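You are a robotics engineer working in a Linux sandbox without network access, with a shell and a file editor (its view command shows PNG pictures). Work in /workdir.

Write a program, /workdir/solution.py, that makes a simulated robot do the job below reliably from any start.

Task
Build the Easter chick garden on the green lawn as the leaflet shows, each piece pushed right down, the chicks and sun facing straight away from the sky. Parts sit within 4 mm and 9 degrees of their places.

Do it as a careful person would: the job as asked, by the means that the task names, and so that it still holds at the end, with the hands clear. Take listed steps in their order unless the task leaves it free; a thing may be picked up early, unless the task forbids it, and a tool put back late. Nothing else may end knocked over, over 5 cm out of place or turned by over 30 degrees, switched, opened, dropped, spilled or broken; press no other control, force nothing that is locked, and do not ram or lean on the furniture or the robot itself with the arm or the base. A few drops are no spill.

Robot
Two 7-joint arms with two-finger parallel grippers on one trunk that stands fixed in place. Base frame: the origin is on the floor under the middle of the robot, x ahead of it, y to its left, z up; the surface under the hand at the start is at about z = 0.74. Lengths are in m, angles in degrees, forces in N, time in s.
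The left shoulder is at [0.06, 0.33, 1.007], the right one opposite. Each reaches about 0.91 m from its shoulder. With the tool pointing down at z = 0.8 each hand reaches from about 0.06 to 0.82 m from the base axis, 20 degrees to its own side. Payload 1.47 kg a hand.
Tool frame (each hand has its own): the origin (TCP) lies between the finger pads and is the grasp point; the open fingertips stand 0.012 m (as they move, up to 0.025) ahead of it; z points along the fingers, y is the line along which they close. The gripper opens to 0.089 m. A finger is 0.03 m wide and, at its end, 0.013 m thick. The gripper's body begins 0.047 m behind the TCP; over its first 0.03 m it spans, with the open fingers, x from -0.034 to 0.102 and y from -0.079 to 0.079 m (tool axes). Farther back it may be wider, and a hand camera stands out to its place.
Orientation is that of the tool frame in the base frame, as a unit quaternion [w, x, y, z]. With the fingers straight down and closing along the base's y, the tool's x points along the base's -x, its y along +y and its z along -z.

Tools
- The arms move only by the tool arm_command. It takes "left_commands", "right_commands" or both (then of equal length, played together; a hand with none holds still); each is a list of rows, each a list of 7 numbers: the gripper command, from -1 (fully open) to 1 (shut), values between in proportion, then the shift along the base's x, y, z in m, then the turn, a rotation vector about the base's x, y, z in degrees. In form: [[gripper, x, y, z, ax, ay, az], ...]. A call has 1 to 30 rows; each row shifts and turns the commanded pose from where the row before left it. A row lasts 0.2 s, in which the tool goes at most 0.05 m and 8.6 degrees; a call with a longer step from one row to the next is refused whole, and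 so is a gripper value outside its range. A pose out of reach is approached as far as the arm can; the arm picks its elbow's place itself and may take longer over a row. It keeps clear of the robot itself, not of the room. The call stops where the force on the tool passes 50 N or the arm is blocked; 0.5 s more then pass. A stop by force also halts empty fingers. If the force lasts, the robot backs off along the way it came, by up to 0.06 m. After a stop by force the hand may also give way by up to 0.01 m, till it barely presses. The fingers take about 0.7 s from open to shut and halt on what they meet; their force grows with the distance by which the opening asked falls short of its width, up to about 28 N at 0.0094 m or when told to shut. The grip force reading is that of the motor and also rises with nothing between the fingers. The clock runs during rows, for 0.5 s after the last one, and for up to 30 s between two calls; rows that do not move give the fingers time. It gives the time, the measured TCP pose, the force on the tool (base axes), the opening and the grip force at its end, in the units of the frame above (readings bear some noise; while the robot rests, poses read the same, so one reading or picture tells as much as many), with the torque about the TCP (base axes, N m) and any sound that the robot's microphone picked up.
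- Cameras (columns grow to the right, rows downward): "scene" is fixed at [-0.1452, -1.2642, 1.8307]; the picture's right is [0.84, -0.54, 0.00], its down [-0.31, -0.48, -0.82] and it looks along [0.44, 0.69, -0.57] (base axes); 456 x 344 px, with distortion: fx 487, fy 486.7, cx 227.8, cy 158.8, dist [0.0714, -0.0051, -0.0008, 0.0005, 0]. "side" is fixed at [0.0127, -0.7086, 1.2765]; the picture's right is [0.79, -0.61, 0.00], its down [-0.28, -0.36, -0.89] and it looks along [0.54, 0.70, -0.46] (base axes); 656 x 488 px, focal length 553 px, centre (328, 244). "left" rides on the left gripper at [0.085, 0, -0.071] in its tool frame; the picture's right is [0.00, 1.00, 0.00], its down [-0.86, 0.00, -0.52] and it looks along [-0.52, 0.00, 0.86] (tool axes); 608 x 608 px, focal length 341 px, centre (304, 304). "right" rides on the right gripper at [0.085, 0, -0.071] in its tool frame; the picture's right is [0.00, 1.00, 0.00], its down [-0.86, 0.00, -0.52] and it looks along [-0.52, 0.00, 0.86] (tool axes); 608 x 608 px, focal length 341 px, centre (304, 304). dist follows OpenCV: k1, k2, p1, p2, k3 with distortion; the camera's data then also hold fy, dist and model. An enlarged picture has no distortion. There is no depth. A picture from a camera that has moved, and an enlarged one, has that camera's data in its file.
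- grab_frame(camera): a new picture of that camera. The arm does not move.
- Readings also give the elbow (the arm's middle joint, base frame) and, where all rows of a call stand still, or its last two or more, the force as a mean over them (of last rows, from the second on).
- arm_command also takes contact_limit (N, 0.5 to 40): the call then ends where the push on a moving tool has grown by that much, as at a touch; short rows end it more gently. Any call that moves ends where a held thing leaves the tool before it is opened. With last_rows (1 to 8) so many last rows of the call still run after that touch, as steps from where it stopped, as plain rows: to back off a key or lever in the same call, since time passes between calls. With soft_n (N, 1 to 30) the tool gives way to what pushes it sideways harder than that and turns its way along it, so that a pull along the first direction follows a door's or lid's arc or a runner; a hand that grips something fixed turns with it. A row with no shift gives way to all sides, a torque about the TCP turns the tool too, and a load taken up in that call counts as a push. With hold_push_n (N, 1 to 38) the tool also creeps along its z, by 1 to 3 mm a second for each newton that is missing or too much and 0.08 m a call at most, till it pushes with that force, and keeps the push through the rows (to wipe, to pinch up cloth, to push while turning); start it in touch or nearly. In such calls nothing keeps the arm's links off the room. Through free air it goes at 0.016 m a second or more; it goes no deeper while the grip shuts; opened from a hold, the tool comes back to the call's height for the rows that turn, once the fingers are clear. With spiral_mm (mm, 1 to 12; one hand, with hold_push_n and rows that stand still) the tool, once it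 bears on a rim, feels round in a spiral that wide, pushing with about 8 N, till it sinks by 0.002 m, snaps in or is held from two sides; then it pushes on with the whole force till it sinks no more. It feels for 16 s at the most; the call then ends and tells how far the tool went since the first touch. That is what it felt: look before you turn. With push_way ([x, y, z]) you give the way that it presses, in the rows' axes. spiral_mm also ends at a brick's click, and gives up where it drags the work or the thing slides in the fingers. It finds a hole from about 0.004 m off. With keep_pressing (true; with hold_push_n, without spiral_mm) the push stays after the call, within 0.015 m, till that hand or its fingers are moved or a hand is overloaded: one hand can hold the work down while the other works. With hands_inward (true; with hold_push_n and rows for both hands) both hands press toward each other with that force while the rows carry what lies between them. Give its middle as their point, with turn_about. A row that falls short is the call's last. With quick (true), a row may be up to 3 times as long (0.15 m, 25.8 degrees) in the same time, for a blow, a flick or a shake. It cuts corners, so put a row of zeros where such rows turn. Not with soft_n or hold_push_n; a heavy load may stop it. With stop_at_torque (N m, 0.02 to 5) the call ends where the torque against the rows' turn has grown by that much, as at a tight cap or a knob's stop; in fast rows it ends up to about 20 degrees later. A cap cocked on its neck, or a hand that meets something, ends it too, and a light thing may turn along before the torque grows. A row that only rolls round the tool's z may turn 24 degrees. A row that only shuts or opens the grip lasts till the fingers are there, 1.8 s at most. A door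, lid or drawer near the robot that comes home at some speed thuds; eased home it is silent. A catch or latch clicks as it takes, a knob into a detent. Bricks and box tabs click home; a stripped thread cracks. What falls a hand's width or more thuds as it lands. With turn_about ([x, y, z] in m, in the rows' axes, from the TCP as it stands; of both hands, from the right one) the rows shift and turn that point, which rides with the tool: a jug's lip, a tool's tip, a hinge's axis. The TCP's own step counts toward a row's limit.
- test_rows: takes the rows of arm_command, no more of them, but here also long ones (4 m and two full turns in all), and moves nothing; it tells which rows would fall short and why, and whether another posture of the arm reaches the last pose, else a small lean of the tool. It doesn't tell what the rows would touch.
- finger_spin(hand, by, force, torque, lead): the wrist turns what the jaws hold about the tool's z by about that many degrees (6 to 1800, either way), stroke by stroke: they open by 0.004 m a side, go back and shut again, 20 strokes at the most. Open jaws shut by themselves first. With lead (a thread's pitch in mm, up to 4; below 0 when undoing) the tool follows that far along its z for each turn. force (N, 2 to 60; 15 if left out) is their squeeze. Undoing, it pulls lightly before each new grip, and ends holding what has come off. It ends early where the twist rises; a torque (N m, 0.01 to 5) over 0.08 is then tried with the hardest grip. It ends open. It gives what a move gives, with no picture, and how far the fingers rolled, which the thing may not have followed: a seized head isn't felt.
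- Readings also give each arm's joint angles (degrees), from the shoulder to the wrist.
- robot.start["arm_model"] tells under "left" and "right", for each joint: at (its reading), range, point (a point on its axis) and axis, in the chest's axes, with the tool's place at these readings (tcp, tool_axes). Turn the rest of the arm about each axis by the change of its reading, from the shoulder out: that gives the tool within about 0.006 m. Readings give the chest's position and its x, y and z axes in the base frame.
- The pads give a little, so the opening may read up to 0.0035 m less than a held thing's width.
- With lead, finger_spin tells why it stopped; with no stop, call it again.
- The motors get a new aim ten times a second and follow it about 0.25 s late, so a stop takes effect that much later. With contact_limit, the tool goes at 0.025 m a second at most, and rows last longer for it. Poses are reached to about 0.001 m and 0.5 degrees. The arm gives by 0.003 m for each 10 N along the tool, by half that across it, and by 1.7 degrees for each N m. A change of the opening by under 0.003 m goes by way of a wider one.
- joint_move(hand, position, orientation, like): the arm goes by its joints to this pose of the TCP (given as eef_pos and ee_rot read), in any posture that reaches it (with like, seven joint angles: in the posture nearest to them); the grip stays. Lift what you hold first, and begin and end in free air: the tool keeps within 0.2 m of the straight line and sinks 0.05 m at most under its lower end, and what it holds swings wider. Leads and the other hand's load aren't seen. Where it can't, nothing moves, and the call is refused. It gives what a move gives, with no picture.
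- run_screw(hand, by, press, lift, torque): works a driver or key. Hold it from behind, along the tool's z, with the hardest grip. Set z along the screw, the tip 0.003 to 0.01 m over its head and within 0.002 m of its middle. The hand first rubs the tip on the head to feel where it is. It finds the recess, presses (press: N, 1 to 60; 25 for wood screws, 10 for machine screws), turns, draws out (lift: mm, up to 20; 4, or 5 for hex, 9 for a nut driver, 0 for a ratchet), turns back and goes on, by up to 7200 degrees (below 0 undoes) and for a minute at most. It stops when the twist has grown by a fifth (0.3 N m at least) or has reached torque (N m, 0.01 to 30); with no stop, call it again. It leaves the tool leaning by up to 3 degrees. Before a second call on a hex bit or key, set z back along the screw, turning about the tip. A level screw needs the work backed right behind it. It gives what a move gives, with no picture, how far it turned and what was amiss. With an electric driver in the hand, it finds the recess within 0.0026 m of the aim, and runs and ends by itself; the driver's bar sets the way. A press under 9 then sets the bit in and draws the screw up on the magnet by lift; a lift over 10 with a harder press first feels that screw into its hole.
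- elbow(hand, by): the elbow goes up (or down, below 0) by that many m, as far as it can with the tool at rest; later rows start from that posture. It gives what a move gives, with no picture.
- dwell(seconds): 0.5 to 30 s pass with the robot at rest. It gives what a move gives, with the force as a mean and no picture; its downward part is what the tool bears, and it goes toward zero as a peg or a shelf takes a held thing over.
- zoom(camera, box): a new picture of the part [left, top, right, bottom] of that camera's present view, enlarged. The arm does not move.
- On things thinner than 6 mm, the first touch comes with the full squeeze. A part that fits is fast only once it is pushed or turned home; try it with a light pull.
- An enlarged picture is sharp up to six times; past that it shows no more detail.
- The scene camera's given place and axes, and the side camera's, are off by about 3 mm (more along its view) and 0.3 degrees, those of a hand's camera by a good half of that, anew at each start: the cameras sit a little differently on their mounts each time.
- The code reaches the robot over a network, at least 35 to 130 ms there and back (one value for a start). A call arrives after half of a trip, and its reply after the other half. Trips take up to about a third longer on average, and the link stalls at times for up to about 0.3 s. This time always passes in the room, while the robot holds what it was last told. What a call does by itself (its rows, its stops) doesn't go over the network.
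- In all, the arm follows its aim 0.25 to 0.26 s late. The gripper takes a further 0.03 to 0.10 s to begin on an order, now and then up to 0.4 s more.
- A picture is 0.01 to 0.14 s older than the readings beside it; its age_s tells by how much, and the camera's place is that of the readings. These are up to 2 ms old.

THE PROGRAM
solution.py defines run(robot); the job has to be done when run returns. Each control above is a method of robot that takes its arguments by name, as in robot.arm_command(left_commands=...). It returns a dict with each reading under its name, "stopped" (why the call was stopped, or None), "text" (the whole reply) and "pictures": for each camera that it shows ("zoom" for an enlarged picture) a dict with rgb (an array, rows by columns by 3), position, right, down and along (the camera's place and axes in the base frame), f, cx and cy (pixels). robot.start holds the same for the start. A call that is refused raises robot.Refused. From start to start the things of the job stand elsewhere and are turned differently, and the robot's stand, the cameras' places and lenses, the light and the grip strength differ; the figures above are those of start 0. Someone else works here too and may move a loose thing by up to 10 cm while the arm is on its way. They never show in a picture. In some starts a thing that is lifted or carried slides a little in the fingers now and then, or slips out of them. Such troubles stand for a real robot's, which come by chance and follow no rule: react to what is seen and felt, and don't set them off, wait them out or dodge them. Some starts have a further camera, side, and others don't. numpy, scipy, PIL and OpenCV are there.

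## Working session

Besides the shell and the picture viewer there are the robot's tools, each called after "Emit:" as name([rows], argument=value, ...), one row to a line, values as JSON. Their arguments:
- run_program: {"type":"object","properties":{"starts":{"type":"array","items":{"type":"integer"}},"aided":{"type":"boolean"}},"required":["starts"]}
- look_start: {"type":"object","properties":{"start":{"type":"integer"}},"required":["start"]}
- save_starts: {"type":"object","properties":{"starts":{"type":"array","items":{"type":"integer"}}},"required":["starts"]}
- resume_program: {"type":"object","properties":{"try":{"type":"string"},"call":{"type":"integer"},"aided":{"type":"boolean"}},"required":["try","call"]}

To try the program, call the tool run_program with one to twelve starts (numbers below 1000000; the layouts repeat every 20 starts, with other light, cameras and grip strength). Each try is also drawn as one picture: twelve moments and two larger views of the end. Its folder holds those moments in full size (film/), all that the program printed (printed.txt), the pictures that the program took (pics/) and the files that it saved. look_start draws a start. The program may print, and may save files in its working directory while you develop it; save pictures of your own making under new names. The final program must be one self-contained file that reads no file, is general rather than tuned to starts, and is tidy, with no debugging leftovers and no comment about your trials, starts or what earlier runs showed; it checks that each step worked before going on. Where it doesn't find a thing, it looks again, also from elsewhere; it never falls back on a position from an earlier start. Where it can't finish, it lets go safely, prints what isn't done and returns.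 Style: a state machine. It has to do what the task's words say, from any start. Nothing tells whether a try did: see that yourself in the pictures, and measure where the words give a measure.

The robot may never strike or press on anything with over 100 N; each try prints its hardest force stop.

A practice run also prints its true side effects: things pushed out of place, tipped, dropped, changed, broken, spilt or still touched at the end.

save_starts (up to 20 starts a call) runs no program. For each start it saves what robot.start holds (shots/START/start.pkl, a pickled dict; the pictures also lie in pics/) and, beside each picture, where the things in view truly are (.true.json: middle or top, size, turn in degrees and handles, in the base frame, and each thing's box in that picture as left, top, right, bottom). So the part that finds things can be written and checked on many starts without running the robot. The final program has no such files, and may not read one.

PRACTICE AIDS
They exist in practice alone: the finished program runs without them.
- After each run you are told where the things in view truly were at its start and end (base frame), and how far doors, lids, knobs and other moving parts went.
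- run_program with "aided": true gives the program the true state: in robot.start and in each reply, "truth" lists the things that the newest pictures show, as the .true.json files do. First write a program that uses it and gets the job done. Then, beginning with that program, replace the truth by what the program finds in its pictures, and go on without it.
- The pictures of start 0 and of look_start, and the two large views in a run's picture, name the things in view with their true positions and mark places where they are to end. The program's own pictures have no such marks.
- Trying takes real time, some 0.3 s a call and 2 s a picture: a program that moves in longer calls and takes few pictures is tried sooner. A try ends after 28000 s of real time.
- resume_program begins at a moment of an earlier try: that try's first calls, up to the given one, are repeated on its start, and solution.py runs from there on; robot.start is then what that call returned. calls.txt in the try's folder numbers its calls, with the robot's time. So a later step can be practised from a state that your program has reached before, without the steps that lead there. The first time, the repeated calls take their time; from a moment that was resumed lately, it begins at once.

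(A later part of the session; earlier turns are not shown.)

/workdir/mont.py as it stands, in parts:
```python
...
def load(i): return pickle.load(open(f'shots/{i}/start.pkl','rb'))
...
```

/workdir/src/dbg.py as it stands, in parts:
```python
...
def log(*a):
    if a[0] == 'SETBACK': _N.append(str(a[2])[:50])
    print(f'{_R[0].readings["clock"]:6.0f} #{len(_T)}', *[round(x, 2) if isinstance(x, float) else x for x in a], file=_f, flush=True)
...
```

Emit:
run_program(starts=[28,29,30,31,32,33,34,35,36,37,38,39], aided=true)

```text
start 28: the program ran to its end; ended at 1097 s after 539 calls; force stops 0; side effects: none; picture: runs/013_start28/film.png
truly, at the start (base frame, m): sky backdrop middle [0.58, 0.367, 0.822], turned 0.0 degrees; foam sun middle [0.71, 0.215, 0.825], turned -90.0 degrees; picket panel middle [0.655, 0.321, 0.787], turned 0.0 degrees; picket panel middle [0.505, 0.321, 0.787], turned 0.0 degrees; picket panel middle [0.655, 0.276, 0.787], turned 0.0 degrees; picket panel middle [0.505, 0.276, 0.787], turned 0.0 degrees; card wicket middle [0.639, 0.215, 0.787], turned -90.0 degrees; raffia nest middle [0.55, 0.212, 0.772], turned -90.0 degrees; striped egg middle [0.46, 0.212, 0.783], turned -90.0 degrees; foam tulip middle [0.456, -0.405, 0.787], turned -90.0 degrees; foam tulip middle [0.58, -0.405, 0.787], turned -90.0 degrees; foam tulip middle [0.704, -0.405, 0.787], turned -90.0 degrees; foam tulip middle [0.518, -0.405, 0.787], turned -90.0 degrees; foam tulip middle [0.642, -0.405, 0.787], turned -90.0 degrees; chick body middle [0.471, -0.261, 0.783], turned -70.0 degrees; chick head middle [0.466, -0.337, 0.776], turned -120.0 degrees
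truly, at the end (base frame, m): sky backdrop middle [0.644, -0.025, 0.835], turned -90.0 degrees; foam sun middle [0.614, -0.133, 0.838], turned -90.0 degrees; picket panel middle [0.54, -0.172, 0.8], turned 0.0 degrees; picket panel middle [0.449, -0.114, 0.8], turned -90.0 degrees; picket panel middle [0.54, 0.122, 0.8], turned -180.0 degrees; picket panel middle [0.447, 0.062, 0.8], turned 90.0 degrees; card wicket middle [0.448, -0.026, 0.8], turned 90.0 degrees; raffia nest middle [0.595, -0.022, 0.785], turned -135.0 degrees; striped egg middle [0.595, -0.021, 0.81], turned -64.0 degrees; foam tulip middle [0.486, -0.137, 0.8], turned -135.0 degrees; foam tulip middle [0.607, 0.037, 0.8], turned 179.0 degrees; foam tulip middle [0.605, -0.081, 0.8], turned -160.0 degrees; foam tulip middle [0.485, 0.086, 0.8], turned -135.0 degrees; foam tulip middle [0.605, 0.087, 0.8], turned 15.0 degrees; chick body middle [0.542, -0.097, 0.796], turned -90.0 degrees; chick head middle [0.536, -0.097, 0.833], turned -91.0 degrees
end 1097.4 setbacks []

start 29: the program ran to its end; ended at 1111 s after 531 calls; force stops 0; side effects: none; picture: runs/013_start29/film.png
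truly, at the start (base frame, m): sky backdrop middle [0.58, 0.367, 0.822], turned 0.0 degrees; foam sun middle [0.71, 0.215, 0.825], turned -90.0 degrees; picket panel middle [0.655, 0.321, 0.787], turned 0.0 degrees; picket panel middle [0.505, 0.321, 0.787], turned 0.0 degrees; picket panel middle [0.655, 0.276, 0.787], turned 0.0 degrees; picket panel middle [0.505, 0.276, 0.787], turned 0.0 degrees; card wicket middle [0.639, 0.215, 0.787], turned -90.0 degrees; raffia nest middle [0.55, 0.212, 0.772], turned -90.0 degrees; striped egg middle [0.46, 0.212, 0.783], turned -90.0 degrees; foam tulip middle [0.456, -0.405, 0.787], turned -90.0 degrees; foam tulip middle [0.58, -0.405, 0.787], turned -90.0 degrees; foam tulip middle [0.704, -0.405, 0.787], turned -90.0 degrees; foam tulip middle [0.518, -0.405, 0.787], turned -90.0 degrees; foam tulip middle [0.642, -0.405, 0.787], turned -90.0 degrees; chick body middle [0.471, -0.261, 0.783], turned -70.0 degrees; chick head middle [0.466, -0.337, 0.776], turned -120.0 degrees
truly, at the end (base frame, m): sky backdrop middle [0.643, -0.024, 0.835], turned -90.0 degrees; foam sun middle [0.613, -0.132, 0.838], turned -101.0 degrees; picket panel middle [0.539, -0.173, 0.8], turned 0.0 degrees; picket panel middle [0.445, -0.113, 0.8], turned -90.0 degrees; picket panel middle [0.54, 0.124, 0.8], turned -180.0 degrees; picket panel middle [0.447, 0.063, 0.8], turned 90.0 degrees; card wicket middle [0.445, -0.025, 0.8], turned -90.0 degrees; raffia nest middle [0.594, -0.02, 0.785], turned -31.0 degrees; striped egg middle [0.594, -0.021, 0.81], turned -43.0 degrees; foam tulip middle [0.485, -0.137, 0.8], turned -137.0 degrees; foam tulip middle [0.607, 0.038, 0.8], turned 5.0 degrees; foam tulip middle [0.604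, -0.079, 0.8], turned -179.0 degrees; foam tulip middle [0.485, 0.088, 0.8], turned -138.0 degrees; foam tulip middle [0.604, 0.088, 0.8], turned 3.0 degrees; chick body middle [0.541, -0.096, 0.796], turned -91.0 degrees; chick head middle [0.535, -0.096, 0.833], turned -91.0 degrees
end 1110.7 setbacks []

start 30: the program ran to its end; ended at 1185 s after 567 calls; force stops 0; side effects: none; picture: runs/013_start30/film.png
truly, at the start (base frame, m): sky backdrop middle [0.58, 0.367, 0.822], turned 0.0 degrees; foam sun middle [0.71, 0.215, 0.825], turned -90.0 degrees; picket panel middle [0.655, 0.321, 0.787], turned 0.0 degrees; picket panel middle [0.505, 0.321, 0.787], turned 0.0 degrees; picket panel middle [0.655, 0.276, 0.787], turned 0.0 degrees; picket panel middle [0.505, 0.276, 0.787], turned 0.0 degrees; card wicket middle [0.639, 0.215, 0.787], turned -90.0 degrees; raffia nest middle [0.55, 0.212, 0.772], turned -90.0 degrees; striped egg middle [0.46, 0.212, 0.783], turned -90.0 degrees; foam tulip middle [0.456, -0.405, 0.787], turned -90.0 degrees; foam tulip middle [0.58, -0.405, 0.787], turned -90.0 degrees; foam tulip middle [0.704, -0.405, 0.787], turned -90.0 degrees; foam tulip middle [0.518, -0.405, 0.787], turned -90.0 degrees; foam tulip middle [0.642, -0.405, 0.787], turned -90.0 degrees; chick body middle [0.471, -0.261, 0.783], turned -70.0 degrees; chick head middle [0.466, -0.337, 0.776], turned -120.0 degrees
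truly, at the end (base frame, m): sky backdrop middle [0.643, -0.024, 0.835], turned -90.0 degrees; foam sun middle [0.613, -0.133, 0.838], turned -90.0 degrees; picket panel middle [0.54, -0.173, 0.8], turned 0.0 degrees; picket panel middle [0.449, -0.114, 0.8], turned 90.0 degrees; picket panel middle [0.657, 0.243, 0.769], turned 0.0 degrees; picket panel middle [0.447, 0.063, 0.8], turned 90.0 degrees; card wicket middle [0.447, -0.025, 0.8], turned 90.0 degrees; raffia nest middle [0.595, -0.021, 0.785], turned -135.0 degrees; striped egg middle [0.595, -0.021, 0.81], turned 33.0 degrees; foam tulip middle [0.486, -0.136, 0.8], turned -136.0 degrees; foam tulip middle [0.607, 0.038, 0.8], turned 161.0 degrees; foam tulip middle [0.604, -0.081, 0.8], turned -178.0 degrees; foam tulip middle [0.485, 0.087, 0.8], turned -137.0 degrees; foam tulip middle [0.605, 0.087, 0.8], turned 179.0 degrees; chick body middle [0.542, -0.097, 0.796], turned -90.0 degrees; chick head middle [0.535, -0.097, 0.833], turned -90.0 degrees
Not done: fence panel
end 1185.4 setbacks ['left arm: stopped in row 7 (left hand): the held t']

start 31: the program ran to its end; ended at 1091 s after 544 calls; force stops 0; side effects: none; picture: runs/013_start31/film.png
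truly, at the start (base frame, m): sky backdrop middle [0.58, 0.367, 0.822], turned 0.0 degrees; foam sun middle [0.71, 0.215, 0.825], turned -90.0 degrees; picket panel middle [0.655, 0.321, 0.787], turned 0.0 degrees; picket panel middle [0.505, 0.321, 0.787], turned 0.0 degrees; picket panel middle [0.655, 0.276, 0.787], turned 0.0 degrees; picket panel middle [0.505, 0.276, 0.787], turned 0.0 degrees; card wicket middle [0.639, 0.215, 0.787], turned -90.0 degrees; raffia nest middle [0.55, 0.212, 0.772], turned -90.0 degrees; striped egg middle [0.46, 0.212, 0.783], turned -90.0 degrees; foam tulip middle [0.456, -0.405, 0.787], turned -90.0 degrees; foam tulip middle [0.58, -0.405, 0.787], turned -90.0 degrees; foam tulip middle [0.704, -0.405, 0.787], turned -90.0 degrees; foam tulip middle [0.518, -0.405, 0.787], turned -90.0 degrees; foam tulip middle [0.642, -0.405, 0.787], turned -90.0 degrees; chick body middle [0.471, -0.261, 0.783], turned -70.0 degrees; chick head middle [0.466, -0.337, 0.776], turned -120.0 degrees
truly, at the end (base frame, m): sky backdrop middle [0.643, -0.024, 0.835], turned -90.0 degrees; foam sun middle [0.613, -0.132, 0.838], turned -90.0 degrees; picket panel middle [0.539, -0.173, 0.8], turned 0.0 degrees; picket panel middle [0.447, -0.112, 0.8], turned -90.0 degrees; picket panel middle [0.54, 0.124, 0.8], turned -180.0 degrees; picket panel middle [0.447, 0.063, 0.8], turned 90.0 degrees; card wicket middle [0.445, -0.025, 0.8], turned -90.0 degrees; raffia nest middle [0.595, -0.02, 0.785], turned -105.0 degrees; striped egg middle [0.595, -0.019, 0.81], turned -52.0 degrees; foam tulip middle [0.485, -0.137, 0.8], turned -137.0 degrees; foam tulip middle [0.607, 0.038, 0.8], turned 179.0 degrees; foam tulip middle [0.605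, -0.08, 0.8], turned 177.0 degrees; foam tulip middle [0.484, 0.088, 0.8], turned -138.0 degrees; foam tulip middle [0.605, 0.087, 0.8], turned 3.0 degrees; chick body middle [0.541, -0.096, 0.796], turned -90.0 degrees; chick head middle [0.535, -0.097, 0.833], turned -90.0 degrees
end 1091.0 setbacks []

start 32: the program ran to its end; ended at 1089 s after 521 calls; force stops 0; side effects: none; picture: runs/013_start32/film.png
truly, at the start (base frame, m): sky backdrop middle [0.58, 0.367, 0.822], turned 0.0 degrees; foam sun middle [0.71, 0.215, 0.825], turned -90.0 degrees; picket panel middle [0.655, 0.321, 0.787], turned 0.0 degrees; picket panel middle [0.505, 0.321, 0.787], turned 0.0 degrees; picket panel middle [0.655, 0.276, 0.787], turned 0.0 degrees; picket panel middle [0.505, 0.276, 0.787], turned 0.0 degrees; card wicket middle [0.639, 0.215, 0.787], turned -90.0 degrees; raffia nest middle [0.55, 0.212, 0.772], turned -90.0 degrees; striped egg middle [0.46, 0.212, 0.783], turned -90.0 degrees; foam tulip middle [0.456, -0.405, 0.787], turned -90.0 degrees; foam tulip middle [0.58, -0.405, 0.787], turned -90.0 degrees; foam tulip middle [0.704, -0.405, 0.787], turned -90.0 degrees; foam tulip middle [0.518, -0.405, 0.787], turned -90.0 degrees; foam tulip middle [0.642, -0.405, 0.787], turned -90.0 degrees; chick body middle [0.471, -0.261, 0.783], turned -70.0 degrees; chick head middle [0.466, -0.337, 0.776], turned -120.0 degrees
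truly, at the end (base frame, m): sky backdrop middle [0.643, -0.024, 0.835], turned -90.0 degrees; foam sun middle [0.613, -0.132, 0.838], turned -90.0 degrees; picket panel middle [0.54, -0.172, 0.8], turned 0.0 degrees; picket panel middle [0.447, -0.113, 0.8], turned 90.0 degrees; picket panel middle [0.541, 0.124, 0.8], turned -180.0 degrees; picket panel middle [0.448, 0.063, 0.8], turned 90.0 degrees; card wicket middle [0.446, -0.024, 0.8], turned -90.0 degrees; raffia nest middle [0.595, -0.021, 0.785], turned -103.0 degrees; striped egg middle [0.596, -0.021, 0.81], turned -73.0 degrees; foam tulip middle [0.487, -0.137, 0.8], turned -45.0 degrees; foam tulip middle [0.606, 0.036, 0.8], turned -179.0 degrees; foam tulip middle [0.604, -0.081, 0.8], turned 179.0 degrees; foam tulip middle [0.484, 0.089, 0.8], turned -45.0 degrees; foam tulip middle [0.604, 0.088, 0.8], turned 16.0 degrees; chick body middle [0.541, -0.096, 0.796], turned -90.0 degrees; chick head middle [0.535, -0.096, 0.833], turned -90.0 degrees
end 1088.7 setbacks []

start 33: the program ran to its end; ended at 1104 s after 566 calls; force stops 0; side effects: none; picture: runs/013_start33/film.png
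truly, at the start (base frame, m): sky backdrop middle [0.58, 0.367, 0.822], turned 0.0 degrees; foam sun middle [0.71, 0.215, 0.825], turned -90.0 degrees; picket panel middle [0.655, 0.321, 0.787], turned 0.0 degrees; picket panel middle [0.505, 0.321, 0.787], turned 0.0 degrees; picket panel middle [0.655, 0.276, 0.787], turned 0.0 degrees; picket panel middle [0.505, 0.276, 0.787], turned 0.0 degrees; card wicket middle [0.639, 0.215, 0.787], turned -90.0 degrees; raffia nest middle [0.55, 0.212, 0.772], turned -90.0 degrees; striped egg middle [0.46, 0.212, 0.783], turned -90.0 degrees; foam tulip middle [0.456, -0.405, 0.787], turned -90.0 degrees; foam tulip middle [0.58, -0.405, 0.787], turned -90.0 degrees; foam tulip middle [0.704, -0.405, 0.787], turned -90.0 degrees; foam tulip middle [0.518, -0.405, 0.787], turned -90.0 degrees; foam tulip middle [0.642, -0.405, 0.787], turned -90.0 degrees; chick body middle [0.471, -0.262, 0.783], turned -70.0 degrees; chick head middle [0.466, -0.338, 0.776], turned -120.0 degrees
truly, at the end (base frame, m): sky backdrop middle [0.646, -0.024, 0.835], turned -90.0 degrees; foam sun middle [0.613, -0.132, 0.838], turned -92.0 degrees; picket panel middle [0.54, -0.172, 0.8], turned 0.0 degrees; picket panel middle [0.447, -0.113, 0.8], turned 90.0 degrees; picket panel middle [0.54, 0.122, 0.8], turned -180.0 degrees; picket panel middle [0.448, 0.063, 0.8], turned 90.0 degrees; card wicket middle [0.448, -0.025, 0.8], turned -90.0 degrees; raffia nest middle [0.595, -0.02, 0.785], turned 46.0 degrees; striped egg middle [0.595, -0.02, 0.81], turned -7.0 degrees; foam tulip middle [0.485, -0.137, 0.8], turned -137.0 degrees; foam tulip middle [0.607, 0.038, 0.8], turned 179.0 degrees; foam tulip middle [0.605, -0.079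, 0.8], turned 169.0 degrees; foam tulip middle [0.485, 0.088, 0.8], turned -43.0 degrees; foam tulip middle [0.604, 0.088, 0.8], turned 1.0 degrees; chick body middle [0.541, -0.096, 0.796], turned -91.0 degrees; chick head middle [0.535, -0.097, 0.833], turned -91.0 degrees
end 1104.3 setbacks []

start 34: the program ran to its end; ended at 1345 s after 655 calls; force stops 0; side effects: none; picture: runs/013_start34/film.png
truly, at the start (base frame, m): sky backdrop middle [0.58, 0.367, 0.822], turned 0.0 degrees; foam sun middle [0.71, 0.215, 0.825], turned -90.0 degrees; picket panel middle [0.655, 0.321, 0.787], turned 0.0 degrees; picket panel middle [0.505, 0.321, 0.787], turned 0.0 degrees; picket panel middle [0.655, 0.276, 0.787], turned 0.0 degrees; picket panel middle [0.505, 0.276, 0.787], turned 0.0 degrees; card wicket middle [0.639, 0.215, 0.787], turned -90.0 degrees; raffia nest middle [0.55, 0.212, 0.772], turned -90.0 degrees; striped egg middle [0.46, 0.212, 0.783], turned -90.0 degrees; foam tulip middle [0.456, -0.405, 0.787], turned -90.0 degrees; foam tulip middle [0.58, -0.405, 0.787], turned -90.0 degrees; foam tulip middle [0.704, -0.405, 0.787], turned -90.0 degrees; foam tulip middle [0.518, -0.405, 0.787], turned -90.0 degrees; foam tulip middle [0.642, -0.405, 0.787], turned -90.0 degrees; chick body middle [0.471, -0.261, 0.783], turned -70.0 degrees; chick head middle [0.466, -0.337, 0.776], turned -120.0 degrees
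truly, at the end (base frame, m): sky backdrop middle [0.647, -0.024, 0.835], turned -90.0 degrees; foam sun middle [0.613, -0.132, 0.838], turned -96.0 degrees; picket panel middle [0.54, -0.173, 0.8], turned 0.0 degrees; picket panel middle [0.447, -0.113, 0.8], turned 90.0 degrees; picket panel middle [0.541, 0.124, 0.8], turned -180.0 degrees; picket panel middle [0.447, 0.063, 0.8], turned 90.0 degrees; card wicket middle [0.447, -0.025, 0.8], turned -90.0 degrees; raffia nest middle [0.595, -0.021, 0.785], turned -106.0 degrees; striped egg middle [0.595, -0.021, 0.81], turned -70.0 degrees; foam tulip middle [0.485, -0.136, 0.8], turned -136.0 degrees; foam tulip middle [0.605, 0.037, 0.8], turned 1.0 degrees; foam tulip middle [0.605, -0.079, 0.8], turned -60.0 degrees; foam tulip middle [0.474, -0.063, 0.789], turned -38.0 degrees; foam tulip middle [0.605, 0.087, 0.8], turned 15.0 degrees; chick body middle [0.542, -0.097, 0.796], turned -90.0 degrees; chick head middle [0.536, -0.096, 0.833], turned -90.0 degrees
Not done: purple tulip
Not done: chick head
end 1345.0 setbacks ['right arm: stopped in row 9 (right hand): the held', 'it would not go in']

start 35: the program ran to its end; ended at 1082 s after 525 calls; force stops 0; side effects: none; picture: runs/013_start35/film.png
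truly, at the start (base frame, m): sky backdrop middle [0.58, 0.367, 0.822], turned 0.0 degrees; foam sun middle [0.71, 0.215, 0.825], turned -90.0 degrees; picket panel middle [0.655, 0.321, 0.787], turned 0.0 degrees; picket panel middle [0.505, 0.321, 0.787], turned 0.0 degrees; picket panel middle [0.655, 0.276, 0.787], turned 0.0 degrees; picket panel middle [0.505, 0.276, 0.787], turned 0.0 degrees; card wicket middle [0.639, 0.215, 0.787], turned -90.0 degrees; raffia nest middle [0.55, 0.212, 0.772], turned -90.0 degrees; striped egg middle [0.46, 0.212, 0.783], turned -90.0 degrees; foam tulip middle [0.456, -0.405, 0.787], turned -90.0 degrees; foam tulip middle [0.58, -0.405, 0.787], turned -90.0 degrees; foam tulip middle [0.704, -0.405, 0.787], turned -90.0 degrees; foam tulip middle [0.518, -0.405, 0.787], turned -90.0 degrees; foam tulip middle [0.642, -0.405, 0.787], turned -90.0 degrees; chick body middle [0.471, -0.261, 0.783], turned -70.0 degrees; chick head middle [0.466, -0.337, 0.776], turned -120.0 degrees
truly, at the end (base frame, m): sky backdrop middle [0.646, -0.024, 0.835], turned -90.0 degrees; foam sun middle [0.613, -0.133, 0.838], turned -96.0 degrees; picket panel middle [0.54, -0.172, 0.8], turned 0.0 degrees; picket panel middle [0.447, -0.113, 0.8], turned -90.0 degrees; picket panel middle [0.54, 0.123, 0.8], turned -180.0 degrees; picket panel middle [0.446, 0.063, 0.8], turned 90.0 degrees; card wicket middle [0.446, -0.026, 0.8], turned 90.0 degrees; raffia nest middle [0.594, -0.021, 0.785], turned -60.0 degrees; striped egg middle [0.594, -0.021, 0.81], turned 4.0 degrees; foam tulip middle [0.485, -0.137, 0.8], turned -136.0 degrees; foam tulip middle [0.606, 0.038, 0.8], turned 180.0 degrees; foam tulip middle [0.605, -0.079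, 0.8], turned -59.0 degrees; foam tulip middle [0.484, 0.087, 0.8], turned -136.0 degrees; foam tulip middle [0.603, 0.086, 0.8], turned -161.0 degrees; chick body middle [0.541, -0.097, 0.796], turned -90.0 degrees; chick head middle [0.535, -0.096, 0.833], turned -90.0 degrees
end 1082.0 setbacks []

start 36: the program ran to its end; ended at 1059 s after 521 calls; force stops 0; side effects: none; picture: runs/013_start36/film.png
truly, at the start (base frame, m): sky backdrop middle [0.58, 0.367, 0.822], turned 0.0 degrees; foam sun middle [0.71, 0.215, 0.825], turned -90.0 degrees; picket panel middle [0.655, 0.321, 0.787], turned 0.0 degrees; picket panel middle [0.505, 0.321, 0.787], turned 0.0 degrees; picket panel middle [0.655, 0.276, 0.787], turned 0.0 degrees; picket panel middle [0.505, 0.276, 0.787], turned 0.0 degrees; card wicket middle [0.639, 0.215, 0.787], turned -90.0 degrees; raffia nest middle [0.55, 0.212, 0.772], turned -90.0 degrees; striped egg middle [0.46, 0.212, 0.783], turned -90.0 degrees; foam tulip middle [0.456, -0.405, 0.787], turned -90.0 degrees; foam tulip middle [0.58, -0.405, 0.787], turned -90.0 degrees; foam tulip middle [0.704, -0.405, 0.787], turned -90.0 degrees; foam tulip middle [0.518, -0.405, 0.787], turned -90.0 degrees; foam tulip middle [0.642, -0.405, 0.787], turned -90.0 degrees; chick body middle [0.471, -0.261, 0.783], turned -70.0 degrees; chick head middle [0.466, -0.337, 0.776], turned -120.0 degrees
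truly, at the end (base frame, m): sky backdrop middle [0.639, -0.025, 0.835], turned -90.0 degrees; foam sun middle [0.613, -0.132, 0.838], turned -92.0 degrees; picket panel middle [0.539, -0.171, 0.8], turned 0.0 degrees; picket panel middle [0.447, -0.114, 0.8], turned 90.0 degrees; picket panel middle [0.54, 0.124, 0.8], turned -180.0 degrees; picket panel middle [0.446, 0.062, 0.8], turned 90.0 degrees; card wicket middle [0.448, -0.026, 0.8], turned -90.0 degrees; raffia nest middle [0.595, -0.021, 0.785], turned -60.0 degrees; striped egg middle [0.595, -0.021, 0.81], turned -112.0 degrees; foam tulip middle [0.485, -0.137, 0.8], turned -136.0 degrees; foam tulip middle [0.607, 0.037, 0.8], turned 179.0 degrees; foam tulip middle [0.605, -0.08, 0.8], turned -59.0 degrees; foam tulip middle [0.485, 0.087, 0.8], turned -45.0 degrees; foam tulip middle [0.605, 0.087, 0.8], turned 178.0 degrees; chick body middle [0.541, -0.097, 0.796], turned -90.0 degrees; chick head middle [0.535, -0.097, 0.833], turned -91.0 degrees
end 1058.6 setbacks []

start 37: the program ran to its end; ended at 1083 s after 513 calls; force stops 0; side effects: none; picture: runs/013_start37/film.png
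truly, at the start (base frame, m): sky backdrop middle [0.58, 0.367, 0.822], turned 0.0 degrees; foam sun middle [0.71, 0.215, 0.825], turned -90.0 degrees; picket panel middle [0.655, 0.321, 0.787], turned 0.0 degrees; picket panel middle [0.505, 0.321, 0.787], turned 0.0 degrees; picket panel middle [0.655, 0.276, 0.787], turned 0.0 degrees; picket panel middle [0.505, 0.276, 0.787], turned 0.0 degrees; card wicket middle [0.639, 0.215, 0.787], turned -90.0 degrees; raffia nest middle [0.55, 0.212, 0.772], turned -90.0 degrees; striped egg middle [0.46, 0.212, 0.783], turned -90.0 degrees; foam tulip middle [0.456, -0.405, 0.787], turned -90.0 degrees; foam tulip middle [0.58, -0.405, 0.787], turned -90.0 degrees; foam tulip middle [0.704, -0.405, 0.787], turned -90.0 degrees; foam tulip middle [0.518, -0.405, 0.787], turned -90.0 degrees; foam tulip middle [0.642, -0.405, 0.787], turned -90.0 degrees; chick body middle [0.471, -0.261, 0.783], turned -70.0 degrees; chick head middle [0.466, -0.337, 0.776], turned -120.0 degrees
truly, at the end (base frame, m): sky backdrop middle [0.642, -0.025, 0.835], turned -90.0 degrees; foam sun middle [0.613, -0.133, 0.838], turned -90.0 degrees; picket panel middle [0.54, -0.173, 0.8], turned 0.0 degrees; picket panel middle [0.447, -0.114, 0.8], turned 90.0 degrees; picket panel middle [0.54, 0.123, 0.8], turned -180.0 degrees; picket panel middle [0.446, 0.062, 0.8], turned 90.0 degrees; card wicket middle [0.447, -0.026, 0.8], turned 91.0 degrees; raffia nest middle [0.595, -0.022, 0.785], turned -45.0 degrees; striped egg middle [0.595, -0.022, 0.81], turned -70.0 degrees; foam tulip middle [0.485, -0.139, 0.8], turned -43.0 degrees; foam tulip middle [0.607, 0.037, 0.8], turned 179.0 degrees; foam tulip middle [0.604, -0.079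, 0.8], turned -177.0 degrees; foam tulip middle [0.484, 0.087, 0.8], turned -42.0 degrees; foam tulip middle [0.604, 0.087, 0.8], turned 18.0 degrees; chick body middle [0.541, -0.098, 0.796], turned -90.0 degrees; chick head middle [0.535, -0.097, 0.833], turned -91.0 degrees
end 1083.0 setbacks []

start 38: the program ran to its end; ended at 1127 s after 555 calls; force stops 0; side effects: none; picture: runs/013_start38/film.png
truly, at the start (base frame, m): sky backdrop middle [0.58, 0.367, 0.822], turned 0.0 degrees; foam sun middle [0.71, 0.215, 0.825], turned -90.0 degrees; picket panel middle [0.655, 0.321, 0.787], turned 0.0 degrees; picket panel middle [0.505, 0.321, 0.787], turned 0.0 degrees; picket panel middle [0.655, 0.276, 0.787], turned 0.0 degrees; picket panel middle [0.505, 0.276, 0.787], turned 0.0 degrees; card wicket middle [0.639, 0.215, 0.787], turned -90.0 degrees; raffia nest middle [0.55, 0.212, 0.772], turned -90.0 degrees; striped egg middle [0.46, 0.212, 0.783], turned -90.0 degrees; foam tulip middle [0.456, -0.405, 0.787], turned -90.0 degrees; foam tulip middle [0.58, -0.405, 0.787], turned -90.0 degrees; foam tulip middle [0.704, -0.405, 0.787], turned -90.0 degrees; foam tulip middle [0.518, -0.405, 0.787], turned -90.0 degrees; foam tulip middle [0.642, -0.405, 0.787], turned -90.0 degrees; chick body middle [0.471, -0.261, 0.783], turned -70.0 degrees; chick head middle [0.466, -0.337, 0.776], turned -120.0 degrees
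truly, at the end (base frame, m): sky backdrop middle [0.643, -0.023, 0.835], turned -90.0 degrees; foam sun middle [0.613, -0.132, 0.838], turned -90.0 degrees; picket panel middle [0.646, 0.356, 0.769], turned -4.0 degrees; picket panel middle [0.448, -0.113, 0.8], turned -90.0 degrees; picket panel middle [0.539, 0.124, 0.8], turned -180.0 degrees; picket panel middle [0.446, 0.064, 0.8], turned 90.0 degrees; card wicket middle [0.446, -0.025, 0.8], turned -90.0 degrees; raffia nest middle [0.595, -0.02, 0.785], turned -150.0 degrees; striped egg middle [0.595, -0.021, 0.81], turned -69.0 degrees; foam tulip middle [0.485, -0.137, 0.8], turned -40.0 degrees; foam tulip middle [0.606, 0.038, 0.8], turned 0.0 degrees; foam tulip middle [0.605, -0.079, 0.8], turned 170.0 degrees; foam tulip middle [0.486, 0.086, 0.8], turned -44.0 degrees; foam tulip middle [0.604, 0.088, 0.8], turned -22.0 degrees; chick body middle [0.541, -0.096, 0.796], turned -90.0 degrees; chick head middle [0.535, -0.096, 0.833], turned -91.0 degrees
Not done: fence panel
end 1127.4 setbacks ['left arm: stopped in row 7 (left hand): the held t']

start 39: the program ran to its end; ended at 1067 s after 519 calls; force stops 0; side effects: none; picture: runs/013_start39/film.png
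truly, at the start (base frame, m): sky backdrop middle [0.58, 0.367, 0.822], turned 0.0 degrees; foam sun middle [0.71, 0.215, 0.825], turned -90.0 degrees; picket panel middle [0.655, 0.321, 0.787], turned 0.0 degrees; picket panel middle [0.505, 0.321, 0.787], turned 0.0 degrees; picket panel middle [0.655, 0.276, 0.787], turned 0.0 degrees; picket panel middle [0.505, 0.276, 0.787], turned 0.0 degrees; card wicket middle [0.639, 0.215, 0.787], turned -90.0 degrees; raffia nest middle [0.55, 0.212, 0.772], turned -90.0 degrees; striped egg middle [0.46, 0.212, 0.783], turned -90.0 degrees; foam tulip middle [0.456, -0.405, 0.787], turned -90.0 degrees; foam tulip middle [0.58, -0.405, 0.787], turned -90.0 degrees; foam tulip middle [0.704, -0.405, 0.787], turned -90.0 degrees; foam tulip middle [0.518, -0.405, 0.787], turned -90.0 degrees; foam tulip middle [0.642, -0.405, 0.787], turned -90.0 degrees; chick body middle [0.471, -0.261, 0.783], turned -70.0 degrees; chick head middle [0.466, -0.337, 0.776], turned -120.0 degrees
truly, at the end (base frame, m): sky backdrop middle [0.643, -0.024, 0.835], turned -90.0 degrees; foam sun middle [0.613, -0.132, 0.838], turned -89.0 degrees; picket panel middle [0.54, -0.173, 0.8], turned 0.0 degrees; picket panel middle [0.448, -0.112, 0.8], turned 90.0 degrees; picket panel middle [0.54, 0.122, 0.8], turned -180.0 degrees; picket panel middle [0.446, 0.062, 0.8], turned 90.0 degrees; card wicket middle [0.448, -0.026, 0.8], turned 90.0 degrees; raffia nest middle [0.594, -0.021, 0.785], turned -135.0 degrees; striped egg middle [0.594, -0.021, 0.81], turned -23.0 degrees; foam tulip middle [0.483, -0.137, 0.8], turned -45.0 degrees; foam tulip middle [0.607, 0.038, 0.8], turned 1.0 degrees; foam tulip middle [0.605, -0.08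, 0.8], turned -180.0 degrees; foam tulip middle [0.485, 0.088, 0.8], turned -137.0 degrees; foam tulip middle [0.605, 0.088, 0.8], turned 15.0 degrees; chick body middle [0.542, -0.096, 0.796], turned -89.0 degrees; chick head middle [0.536, -0.096, 0.833], turned -90.0 degrees
end 1067.1 setbacks []
```

```bash
cd /workdir; for n in 30 34 38; do echo "-- $n"; grep -B7 -A2 SETBACK runs/013_start$n/log.txt | cut -c1-250; done; echo; grep -h "short\|early\|way down" runs/013_start*/log.txt | cut -c1-160; for n in 29 33 34 35 36; do echo -- $n; grep "check s[uk]" runs/013_start$n/log.txt | cut -c1-140; done
```

```text
-- 30
   980 #482   probe (-2.5, 0) [-2.9  0.   3.7] -> [-2.8 -0.5 -5.1] False [0.7, -0.5, 1.2]
   984 #483   level [  0.1  -0.2 -11.2] False [0.1, -1.2, -0.2]
   987 #484   push [-0.1 -0.5  0.5] True [-0.5, 1.0, 0.5]
   992 #489 check fence panel [ 0.2 -0.2  0.2] [1.  0.2 1.2] 0.59 true [2.3 0.4 0.5] yaw -0 tilt 2
   992 #489 == fence panel left [-148.   -5.    0.]
   998 #491 pick 180 0 cost 0.5 0.0 seen [ 0.2 -0.  -0. ] -0.3 0.56
  1006 #496 gap 2.6 force [1.1, 0.0, -0.5]
  1010 #498 SETBACK inspect left arm: stopped in row 7 (left hand): the held thing left the tool; the commanded pose is now the measured one
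  1010 #498 gap 0.1 at [641.1 256.2 999.8]
  1086 #529 == fence panel left [148.  -5.   0.]
-- 34
   432 #202 insert cost 31.5 heading -30
   442 #205   probe (0, 0) [-0.2  0.   3.4] -> [-0.1 -0.  -5.4] False [0.2, -0.8, 0.3]
   446 #206   push [-0.1 -0.1 -1.3] True [-1.0, -0.1, 0.9]
   451 #211 check pink tulip [ 0.1 -0.2 -0.1] [-0.6 -0.3 -0. ] 0.69 true [-0.6  0.6 -0.6] yaw -90 tilt 0
   451 #211 == purple tulip right [-112.  -60.    0.]
   458 #213 pick 270 0 cost 0.0 0.0 seen [-0.4  0.4 -0. ] -0.0 0.72
   464 #217 gap 22.1 force [0.4, -0.1, 0.0]
   473 #221 SETBACK inspect right arm: stopped in row 9 (right hand): the held thing left the tool; the commanded pose is now the measured one
   473 #221 gap 0.3 at [ 478.8  -29.4 1004.6]
   547 #252 == red tulip right [112. -60.   0.]
--
   916 #456 insert cost 0.6 heading -16
   925 #459   probe (0, 0) [ 0.1 -0.4  3.2] -> [ 0.6 -0.1  1.4] True [-0.2, -0.1, 0.0]
   928 #461   probe (0, 0) [-0.2 -0.2  3.6] -> [-0.8 -0.2  1.3] True [0.9, -0.7, 0.8]
   931 #464   probe (1.6, 0) [ 1.7 -0.4  3.4] -> [1.4 0.  1.4] True [0.0, 0.2, -0.2]
   933 #466   probe (-1.6, 0) [-1.3  0.3  3.4] -> [-1.4  0.2  1.2] True [0.1, -0.4, 0.0]
   937 #469   probe (0, 1.6) [-0.5  2.   3.9] -> [-0.5  2.1  1.3] True [-0.6, -0.3, 0.9]
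   940 #471   probe (0, -1.6) [ 0.3 -2.   3.6] -> [-0.7 -1.3  1.2] True [-0.8, -0.3, 1.1]
   940 #471 SETBACK insert it would not go in
   940 #471 gap 30.0 at [504.3 -25.1 871.5]
  1020 #504 == wicket left [  0. -98.   0.]
-- 38
   996 #499   probe (-2.5, 0) [-3.  -0.7  3.3] -> [-3.  -0.4 -5.7] False [0.0, 0.3, 0.1]
  1000 #500   level [  0.9  -0.4 -12.3] False [0.8, 1.0, -0.2]
  1002 #501   push [ 0.6  0.4 -0.1] True [-0.9, 0.6, -0.3]
  1007 #506 check fence panel [ 0.5  0.7 -1.2] [1.8 0.3 0.1] 0.63 true [-0.6  0.3  0.5] yaw -0 tilt 0
  1007 #506 == fence panel left [148.  -5.   0.]
  1016 #508 pick 180 -25 cost 3.6 0.0 seen [-0.1 -0.1  0. ] 0.2 0.66
  1023 #513 gap 2.5 force [-0.4, -1.0, 0.0]
  1026 #515 SETBACK inspect left arm: stopped in row 7 (left hand): the held thing left the tool; the commanded pose is now the measured one
  1026 #515 gap 0.0 at [ 637.5  300.1 1000.6]
  1112 #554 check nest [-0.5  0.1  0.7] [-0.4 -1.  -0. ] 0.69 true [0.4 0.2 1.6] yaw -90 tilt 0

  1258 #623 touched early [-2.9 -1.3  5.6]
  1272 #629 touched early [-2.1 -1.2  9.7]
-- 29
   250 #110 check sun [ 0.6  0.2 -0.2] [-0.   1.2 -0.8] 0.57 true [ 0.6 -0.6  1.3] yaw 180 tilt 0
   302 #136 check sky [-2.2 -0.8 -0. ] [-0.5 -0.5  0.1] 0.88 true [0.7 0.4 1.5] yaw -0 tilt 0
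  1095 #530 check sun [ 0.8 -1.4 -0.4] [-1.1 -0.4 -9.8] 0.43 true [0.6 0.4 1.3] yaw 169 tilt 0
  1095 #530 check sky [-1.   0.1 -0.2] [0.6 0.  0.2] 0.85 true [0.7 0.4 1.5] yaw -0 tilt 0
-- 33
   251 #115 check sun [-0.1 -1.1 -0.5] [-0.3  0.5 -0.2] 0.61 true [ 0.1 -0.3  0.5] yaw 180 tilt 0
   298 #140 check sky [-0.5  0.5 -0. ] [-1.5 -0.1 -0. ] 0.87 true [ 2.2 -0.3  0.8] yaw -0 tilt 1
  1088 #565 check sun [ 1.4 -1.9 -0.8] [-1.2 -0.5 -0.3] 0.44 true [0.1 0.7 0.5] yaw 178 tilt 0
  1088 #565 check sky [-1.1  0.4 -0.4] [-2.9 -0.  -0.1] 0.86 true [3.2 0.7 0.8] yaw -0 tilt 3
-- 34
   246 #108 check sun [-0.4 -1.  -1.2] [-0.3  0.6 -0.5] 0.62 true [-0.2 -0.1  0.2] yaw 180 tilt 0
   294 #133 check sky [-1.2  0.8 -0.3] [-1.3 -0.1 -0. ] 0.85 true [ 1.8 -0.1  0.4] yaw -0 tilt 1
  1330 #654 check sun [ 0.3 -2.3 -0.3] [-1.2 -0.4 -4.9] 0.44 true [-0.2  0.9  0.2] yaw 174 tilt 0
  1330 #654 check sky [-0.3  0.9  0.1] [-2.8  0.1  0.1] 0.85 true [3.8 0.9 0.4] yaw -0 tilt 3
-- 35
   237 #103 check sun [-0.1  0.6  0. ] [ 0.5 -0.1 -0.3] 0.67 true [0.1 1.  1.5] yaw -0 tilt 0
   287 #129 check sky [0.2 0.3 0. ] [-2.6 -0.1 -0. ] 0.61 true [3.3 0.9 1.8] yaw -0 tilt 3
  1065 #524 check sun [-0.2  1.7  0.1] [ 1.4  0.4 -4.5] 0.43 true [ 0.1 -0.   1.5] yaw -6 tilt 0
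  1065 #524 check sky [-0.5  0.5 -0.1] [-2.8  0.1  0.2] 0.86 true [3.3 0.9 1.8] yaw -0 tilt 3
-- 36
   237 #107 check sun [ 0.3  0.9 -0.2] [ 0.4 -0.8 -0.2] 0.61 true [ 0.1  0.2 -0.5] yaw -0 tilt 0
   282 #131 check sky [ 0.3 -0.2 -0.2] [ 2.2 -0.1 -0.1] 0.86 true [-1.7  0.2 -0.2] yaw -0 tilt 2
  1040 #520 check sun [-0.6  1.8 -0.7] [1.  0.5 0.1] 0.49 true [ 0.1  1.2 -0.5] yaw -2 tilt 0
  1040 #520 check sky [ 0.4  0.  -0.2] [3.7 0.  0.1] 0.88 true [-3.7  0.2 -0.2] yaw -0 tilt 3
```

```bash
cd /workdir && cat > dev/slides.py <<'E'
import re,sys,glob,numpy as np
for d in sorted(glob.glob(sys.argv[1])):
    out=[];name=''
    for l in open(d+'/log.txt'):
        if ' == ' in l: name=l.split(' == ')[1].split(' left')[0].split(' right')[0].split()[-1]; np_=0
        v=[np.array(x.split(),float) for x in re.findall(r'\[([-\d. e]+)\]',l)]
        if ' held [' in l and (np.linalg.norm(v[0])>2.6 or np.linalg.norm(v[1])>5): out.append(f'{name} H{v[0]}{v[1].round()}')
        if ' push [' in l: last=v[0][2]
        if ' probe ' in l: np_+=1
        if ' check ' in l and name:
            if last>2 or last<-2.5: out.append(f'{name} P{last}')
            if np_>1: out.append(f'{name} probes{np_}')
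            name=''
    print(d[-2:],'; '.join(out))
E
python dev/slides.py 'runs/013_*'
```

```text
28 tulip H[0.  1.5 3.1][ 0.  1. -0.]; head H[-0.2  0.  -2.1][ 0.  0. -6.]; panel P4.8; panel H[-1.8 -0.3 -3.1][0. 1. 0.]
29 sky H[ 1.6 -1.7  2.5][-0.  0.  0.]; sky P2.2
30 wicket H[-2.1 -0.4 -3.5][-0.  3. -0.]; panel H[ 3.2 -0.  -4.4][ 0. -2.  0.]; panel P5.3
31 sky H[ 0.7 -2.1  1.5][-1. -0. -0.]; tulip probes2
32 nest H[-0.4 -0.7  3.9][ 8. -2. -0.]; nest P3.6; nest probes4
33 nest probes2; sky H[ 0.5 -2.8  2.4][-1. -0. -0.]; head probes2
34 body H[ -0.4  -0.8 -14. ][ 0. -0.  1.]; panel P4.1; panel H[ 1.2 -0.3 -2.9][-0. -1.  0.]; panel H[ 1.7 -0.   2.3][ 0. -2. -0.]; panel H[-0.7  0.  -9. ][ 0.  1. -0.]
35 
36 
37 
38 sky H[ 0.6 -2.2  1.6][-0.  0. -0.]; body H[-0.3  0.7 -6.5][2. 1. 2.]; body P3.9; body probes4; head H[-0.  -0.2 -1.3][ 2.  6. -7.]; head probes2; panel H[ 0.  -0.  -4.5][ 0. -1.  0.]; panel probes3; panel H[ 1.2 -0.5 -4.3][-0. -0. -0.]
39 
```

```bash
cd /workdir && cat > dev/track.py <<'E'
import sys,pickle,numpy as np
name=sys.argv[1]
for d in sys.argv[2:]:
    T=pickle.load(open(d+'/trace.pkl','rb'))
    marks=[(int(l.split('#')[1].split()[0]),l.split(' == ')[1].split(' [')[0]) for l in open(d+'/log.txt') if ' == ' in l]
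    last=None;out=[];lasti=0
    for i,(n,kw,r) in enumerate(T):
        tr=r.get('truth') or []
        for t in (tr['things'] if isinstance(tr,dict) else tr):
            if name in t['name'] and abs(t['centre'][1])<.2 and t['centre'][2]<.85:
                cur=(round(t['centre'][0]*1000),round(t['centre'][1]*1000),t['yaw'],t['tilt'])
                if last is None or abs(cur[2]-last[2])>.5 or cur[3]!=last[3]:
                    out.append(f"#{lasti}-{i+1} {[m for k,m in marks if k<=i][-1]} {cur}"); last=cur
                lasti=i+1
    print(d[-2:],'; '.join(out))
E
python dev/track.py sun runs/013_start{29,33,34,35,36}; python dev/track.py sky runs/013_start{33,34,35,36,28}; grep -A12 "== chick body right \[  0" runs/013_start34/log.txt | cut -c1-150 | head -9;  grep -A30 "== chick head right \[  0" runs/013_start34/log.txt | cut -c1-150 | head -20; tail -19 runs/013_start34/log.txt | cut -c1-140
```

```text
29 #0-104 sun left (612, -133, -90.0, 0); #204-205 pink tulip right (612, -131, -91.0, 1); #207-208 pink tulip right (613, -132, -91.0, 0); #211-212 pink tulip right (613, -132, -101.0, 0)
33 #0-108 sun left (613, -133, -90.0, 0); #217-218 pink tulip right (613, -133, -92.0, 0); #253-254 red tulip right (613, -133, -93.0, 0); #261-262 red tulip right (613, -133, -92.0, 0); #398-399 chick head right (613, -133, -93.0, 0); #440-441 wicket left (613, -133, -92.0, 0)
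34 #0-102 sun left (613, -133, -90.0, 0); #208-209 pink tulip right (613, -133, -97.0, 0); #601-602 fence panel left (613, -132, -96.0, 0); #602-603 fence panel left (613, -132, -97.0, 0); #637-638 fence panel left (613, -132, -96.0, 0)
35 #0-97 sun left (613, -133, -90.0, 0); #203-204 pink tulip right (613, -133, -97.0, 0); #409-410 wicket left (613, -133, -96.0, 0)
36 #0-100 sun left (613, -133, -90.0, 0); #203-204 pink tulip right (613, -133, -92.0, 0); #480-481 fence panel left (613, -132, -91.0, 0); #504-505 fence panel left (613, -132, -92.0, 0)
33 #0-133 sky left (643, -25, -90.0, 0); #133-134 sky left (644, -25, -90.0, 1); #134-135 sky left (644, -25, -90.0, 0); #135-136 sky left (645, -25, -90.0, 1); #165-166 red tulip right (645, -25, -90.0, 2); #439-440 wicket left (646, -25, -90.0, 3)
34 #0-126 sky left (643, -25, -90.0, 0); #128-129 sky left (645, -25, -90.0, 1); #220-221 purple tulip right (645, -25, -90.0, 2); #525-526 wicket left (647, -25, -90.0, 3)
35 #0-123 sky left (643, -24, -90.0, 0); #124-125 sky left (646, -24, -90.0, 3)
36 #0-124 sky left (643, -25, -90.0, 0); #126-127 sky left (641, -25, -90.0, 2); #175-176 purple tulip right (640, -25, -90.0, 3)
28 #0-126 sky left (643, -25, -90.0, 0)
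   689 #325 == chick body right [  0. -40.   0.]
   693 #327 pick 270 0 cost 0.8 0.4 seen [ 0.2 -0.1  0. ] 0.1 0.78
   702 #334 gap 45.8 force [0.2, 0.1, -0.9]
   713 #339 held [ -0.4  -0.8 -14. ] [ 0.5 -0.3  0.6] 0.84 gap 45.8
   713 #339 insert cost 0.7 heading 180
   726 #345   probe (0, 0) [ 0.3 -0.   3.5] -> [ 0.   0.2 -5.2] False [0.7, 0.8, 0.1]
   729 #346   push [-0.6  2.9  3.2] True [0.9, -0.7, 0.4]
   731 #347   push [-1.2  4.5  1. ] False [0.9, -1.5, 9.2]
   732 #348   unload [2.5, -0.2, 4.9]
   825 #400 == chick head right [  0.  -40.   44.3]
   830 #402 pick 75 0 cost 0.1 0.0 seen [ 0.1 -0.2  0. ] 0.2 0.77
   838 #409 gap 30.3 force [0.1, 0.5, -0.1]
   849 #414 held [-0.2 -0.9 -1.3] [ 0.3 -1.8  0.8] 0.88 gap 30.0
   849 #414 insert cost 0.6 heading -16
   861 #420   probe (0, 0) [-0.2  0.6  4. ] -> [-0.8 -0.   1.9] True [0.2, 0.1, 0.4]
   864 #422   probe (0, 0) [ 0.3 -0.4  3.4] -> [-0.3  0.8  1.6] True [-0.2, 0.1, 0.5]
   867 #425   probe (1.6, 0) [2.2 0.2 3.8] -> [1.7 0.2 1.4] True [0.6, -0.5, 1.2]
   870 #427   probe (-1.6, 0) [-1.7  0.1  3.7] -> [-1.4  0.6  1.5] True [-0.6, -0.4, 0.8]
   873 #429   probe (0, 1.6) [0.  1.2 4.2] -> [-0.1  1.7  1.3] True [-0.1, 0.5, 0.2]
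   876 #432   probe (0, -1.6) [ 0.2 -1.7  4.4] -> [0.  0.  1.6] True [-0.5, -0.4, 1.3]
   884 #436 held [-0.1  0.2 -0.1] [ 0.1 -0.1 -0. ] 0.88 gap 30.0
   884 #436 insert cost 0.6 heading -16
   894 #440   probe (0, 0) [0.3 0.4 3.1] -> [0.2 0.5 1.4] True [0.0, -0.5, 0.7]
   898 #443   probe (0, 0) [ 0.3 -0.7  3.5] -> [ 0.7 -0.4  1.4] True [-0.2, -0.7, 0.5]
   900 #445   probe (1.6, 0) [2.  0.3 3.8] -> [1.8 0.4 1.4] True [-0.7, -0.6, 0.4]
   902 #447   probe (-1.6, 0) [-1.4 -0.7  3.7] -> [-1.8 -0.7  1.5] True [1.0, -0.4, 0.3]
   905 #449   probe (0, 1.6) [-0.2  1.   3.6] -> [-0.9  2.3  1.3] True [-0.7, 0.2, -0.3]
   909 #452   probe (0, -1.6) [ 0.5 -1.2  3.6] -> [ 0.4 -1.   1.5] True [0.6, 0.0, -0.3]
   916 #456 held [ 0.1  0.1 -0.1] [0.1 0.2 0.1] 0.88 gap 30.0
  1304 #645 check fence panel [-0.2 -1.2 -1.2] [-1.7 -0.4  0.1] 0.64 true [-0.3 -0.1  0. ] yaw -0 tilt 0
  1330 #654 check nest [ 0.7 -0.1  0.9] [0.9 1.3 0. ] 0.67 true [-0.3 -0.1  1. ] yaw -91 tilt 0
  1330 #654 check egg [-0.  -0.7  1.5] [ 0.1 -0.4  0. ] 0.65 true [-0.2 -0.1  0.7] yaw -100 tilt 0
  1330 #654 check sun [ 0.3 -2.3 -0.3] [-1.2 -0.4 -4.9] 0.44 true [-0.2  0.9  0.2] yaw 174 tilt 0
  1330 #654 check sky [-0.3  0.9  0.1] [-2.8  0.1  0.1] 0.85 true [3.8 0.9 0.4] yaw -0 tilt 3
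  1330 #654 check red tulip [ 0.  -0.5 -1.5] [-0.5 -0.1  0. ] 0.49 true [-0.3 -0.4 -0.7] yaw -90 tilt 0
  1330 #654 check purple tulip [-0.2  0.4 -1.3] [-3.1 -1.8  0. ] 0.5 true [-2.4 -0.4 -0.7] yaw -89 tilt 4
  1330 #654 check pink tulip [ 0.3 -0.4 -1.7] [-0.5 -0.2 -0. ] 0.64 true [-0.6  0.6 -0.6] yaw -90 tilt 0
  1330 #654 check red tulip [ 0.5  0.2 -1.7] [ 0.7 -1.   0. ] 0.6 true [-0.7  0.8 -0.2] yaw -91 tilt 0
  1330 #654 check chick body [0.6 0.  0.3] [ 0.7  0.1 -2.1] 0.75 true [  -0.2 -144.3   -0.7] yaw -0 tilt 0
  1330 #654 check chick body [ 0.3  0.2 -0.1] [ 0.7  0.6 -0.3] 0.79 true [-0.4 -0.3 -0.7] yaw -0 tilt 0
  1330 #654 check chick body [-0.3  0.9  3. ] [-2.6 -4.6 -0. ] 0.81 true [ 34.7 -72.3  -0.6] yaw -0 tilt 0
  1330 #654 check chick head [-0.1  0.8 -0.8] [0.6 0.2 1.4] 0.68 true [   0.5 -143.3   -0.8] yaw -0 tilt 0
  1330 #654 check chick head [ 0.1  0.8 -0.9] [ 1.3  0.1 -0.7] 0.65 true [ 0.3  0.7 -0.7] yaw -0 tilt 0
  1330 #654 check wicket [ 0.5  0.2 -1.1] [-0.5  0.6  0.2] 0.79 true [-0.3 -0.1  0.6] yaw -0 tilt 0
  1330 #654 check fence panel [-0.7 -0.4 -0.2] [-0.5 -0.3 -0.1] 0.55 true [-0.3 -0.1  0.1] yaw -0 tilt 0
  1330 #654 check fence panel [-0.9 -0.6 -0.2] [-0.3  0.3  0.1] 0.64 true [-0.3 -0.1  0.1] yaw -0 tilt 0
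  1330 #654 check fence panel [-0.5 -0.9 -0.6] [-0.1 -0.1  0.5] 0.52 true [0.8 0.9 0. ] yaw -0 tilt 0
  1330 #654 check fence panel [ 0.4 -0.8  0.1] [-0.7 -0.2 -0. ] 0.63 true [-0.3 -0.1  0. ] yaw -0 tilt 0
```

```bash
cd /workdir && ls runs/013_start{30,34,38}/dump*; python - <<'E'
import pickle,glob,cv2,numpy as np
rows=[]
for n,idx in ((30,(3,4,5)),(34,(0,1,7)),(38,(3,4,5))):
    d=pickle.load(open(sorted(glob.glob(f'runs/013_start{n}/dump*'))[0],'rb'))
    rows.append(np.hstack([cv2.resize(d['views'][i]['rgb'][::-1,::-1,::-1],(500,500),interpolation=cv2.INTER_AREA) for i in idx]))
cv2.imwrite('v/a.png',np.vstack(rows))
E
```

```text
runs/013_start30/dump_1086.3.pkl
runs/013_start30/dump_1170.3.pkl
runs/013_start34/dump_0546.6.pkl
runs/013_start34/dump_1019.7.pkl
runs/013_start34/dump_1329.5.pkl
runs/013_start38/dump_1099.5.pkl
runs/013_start38/dump_1112.5.pkl
```

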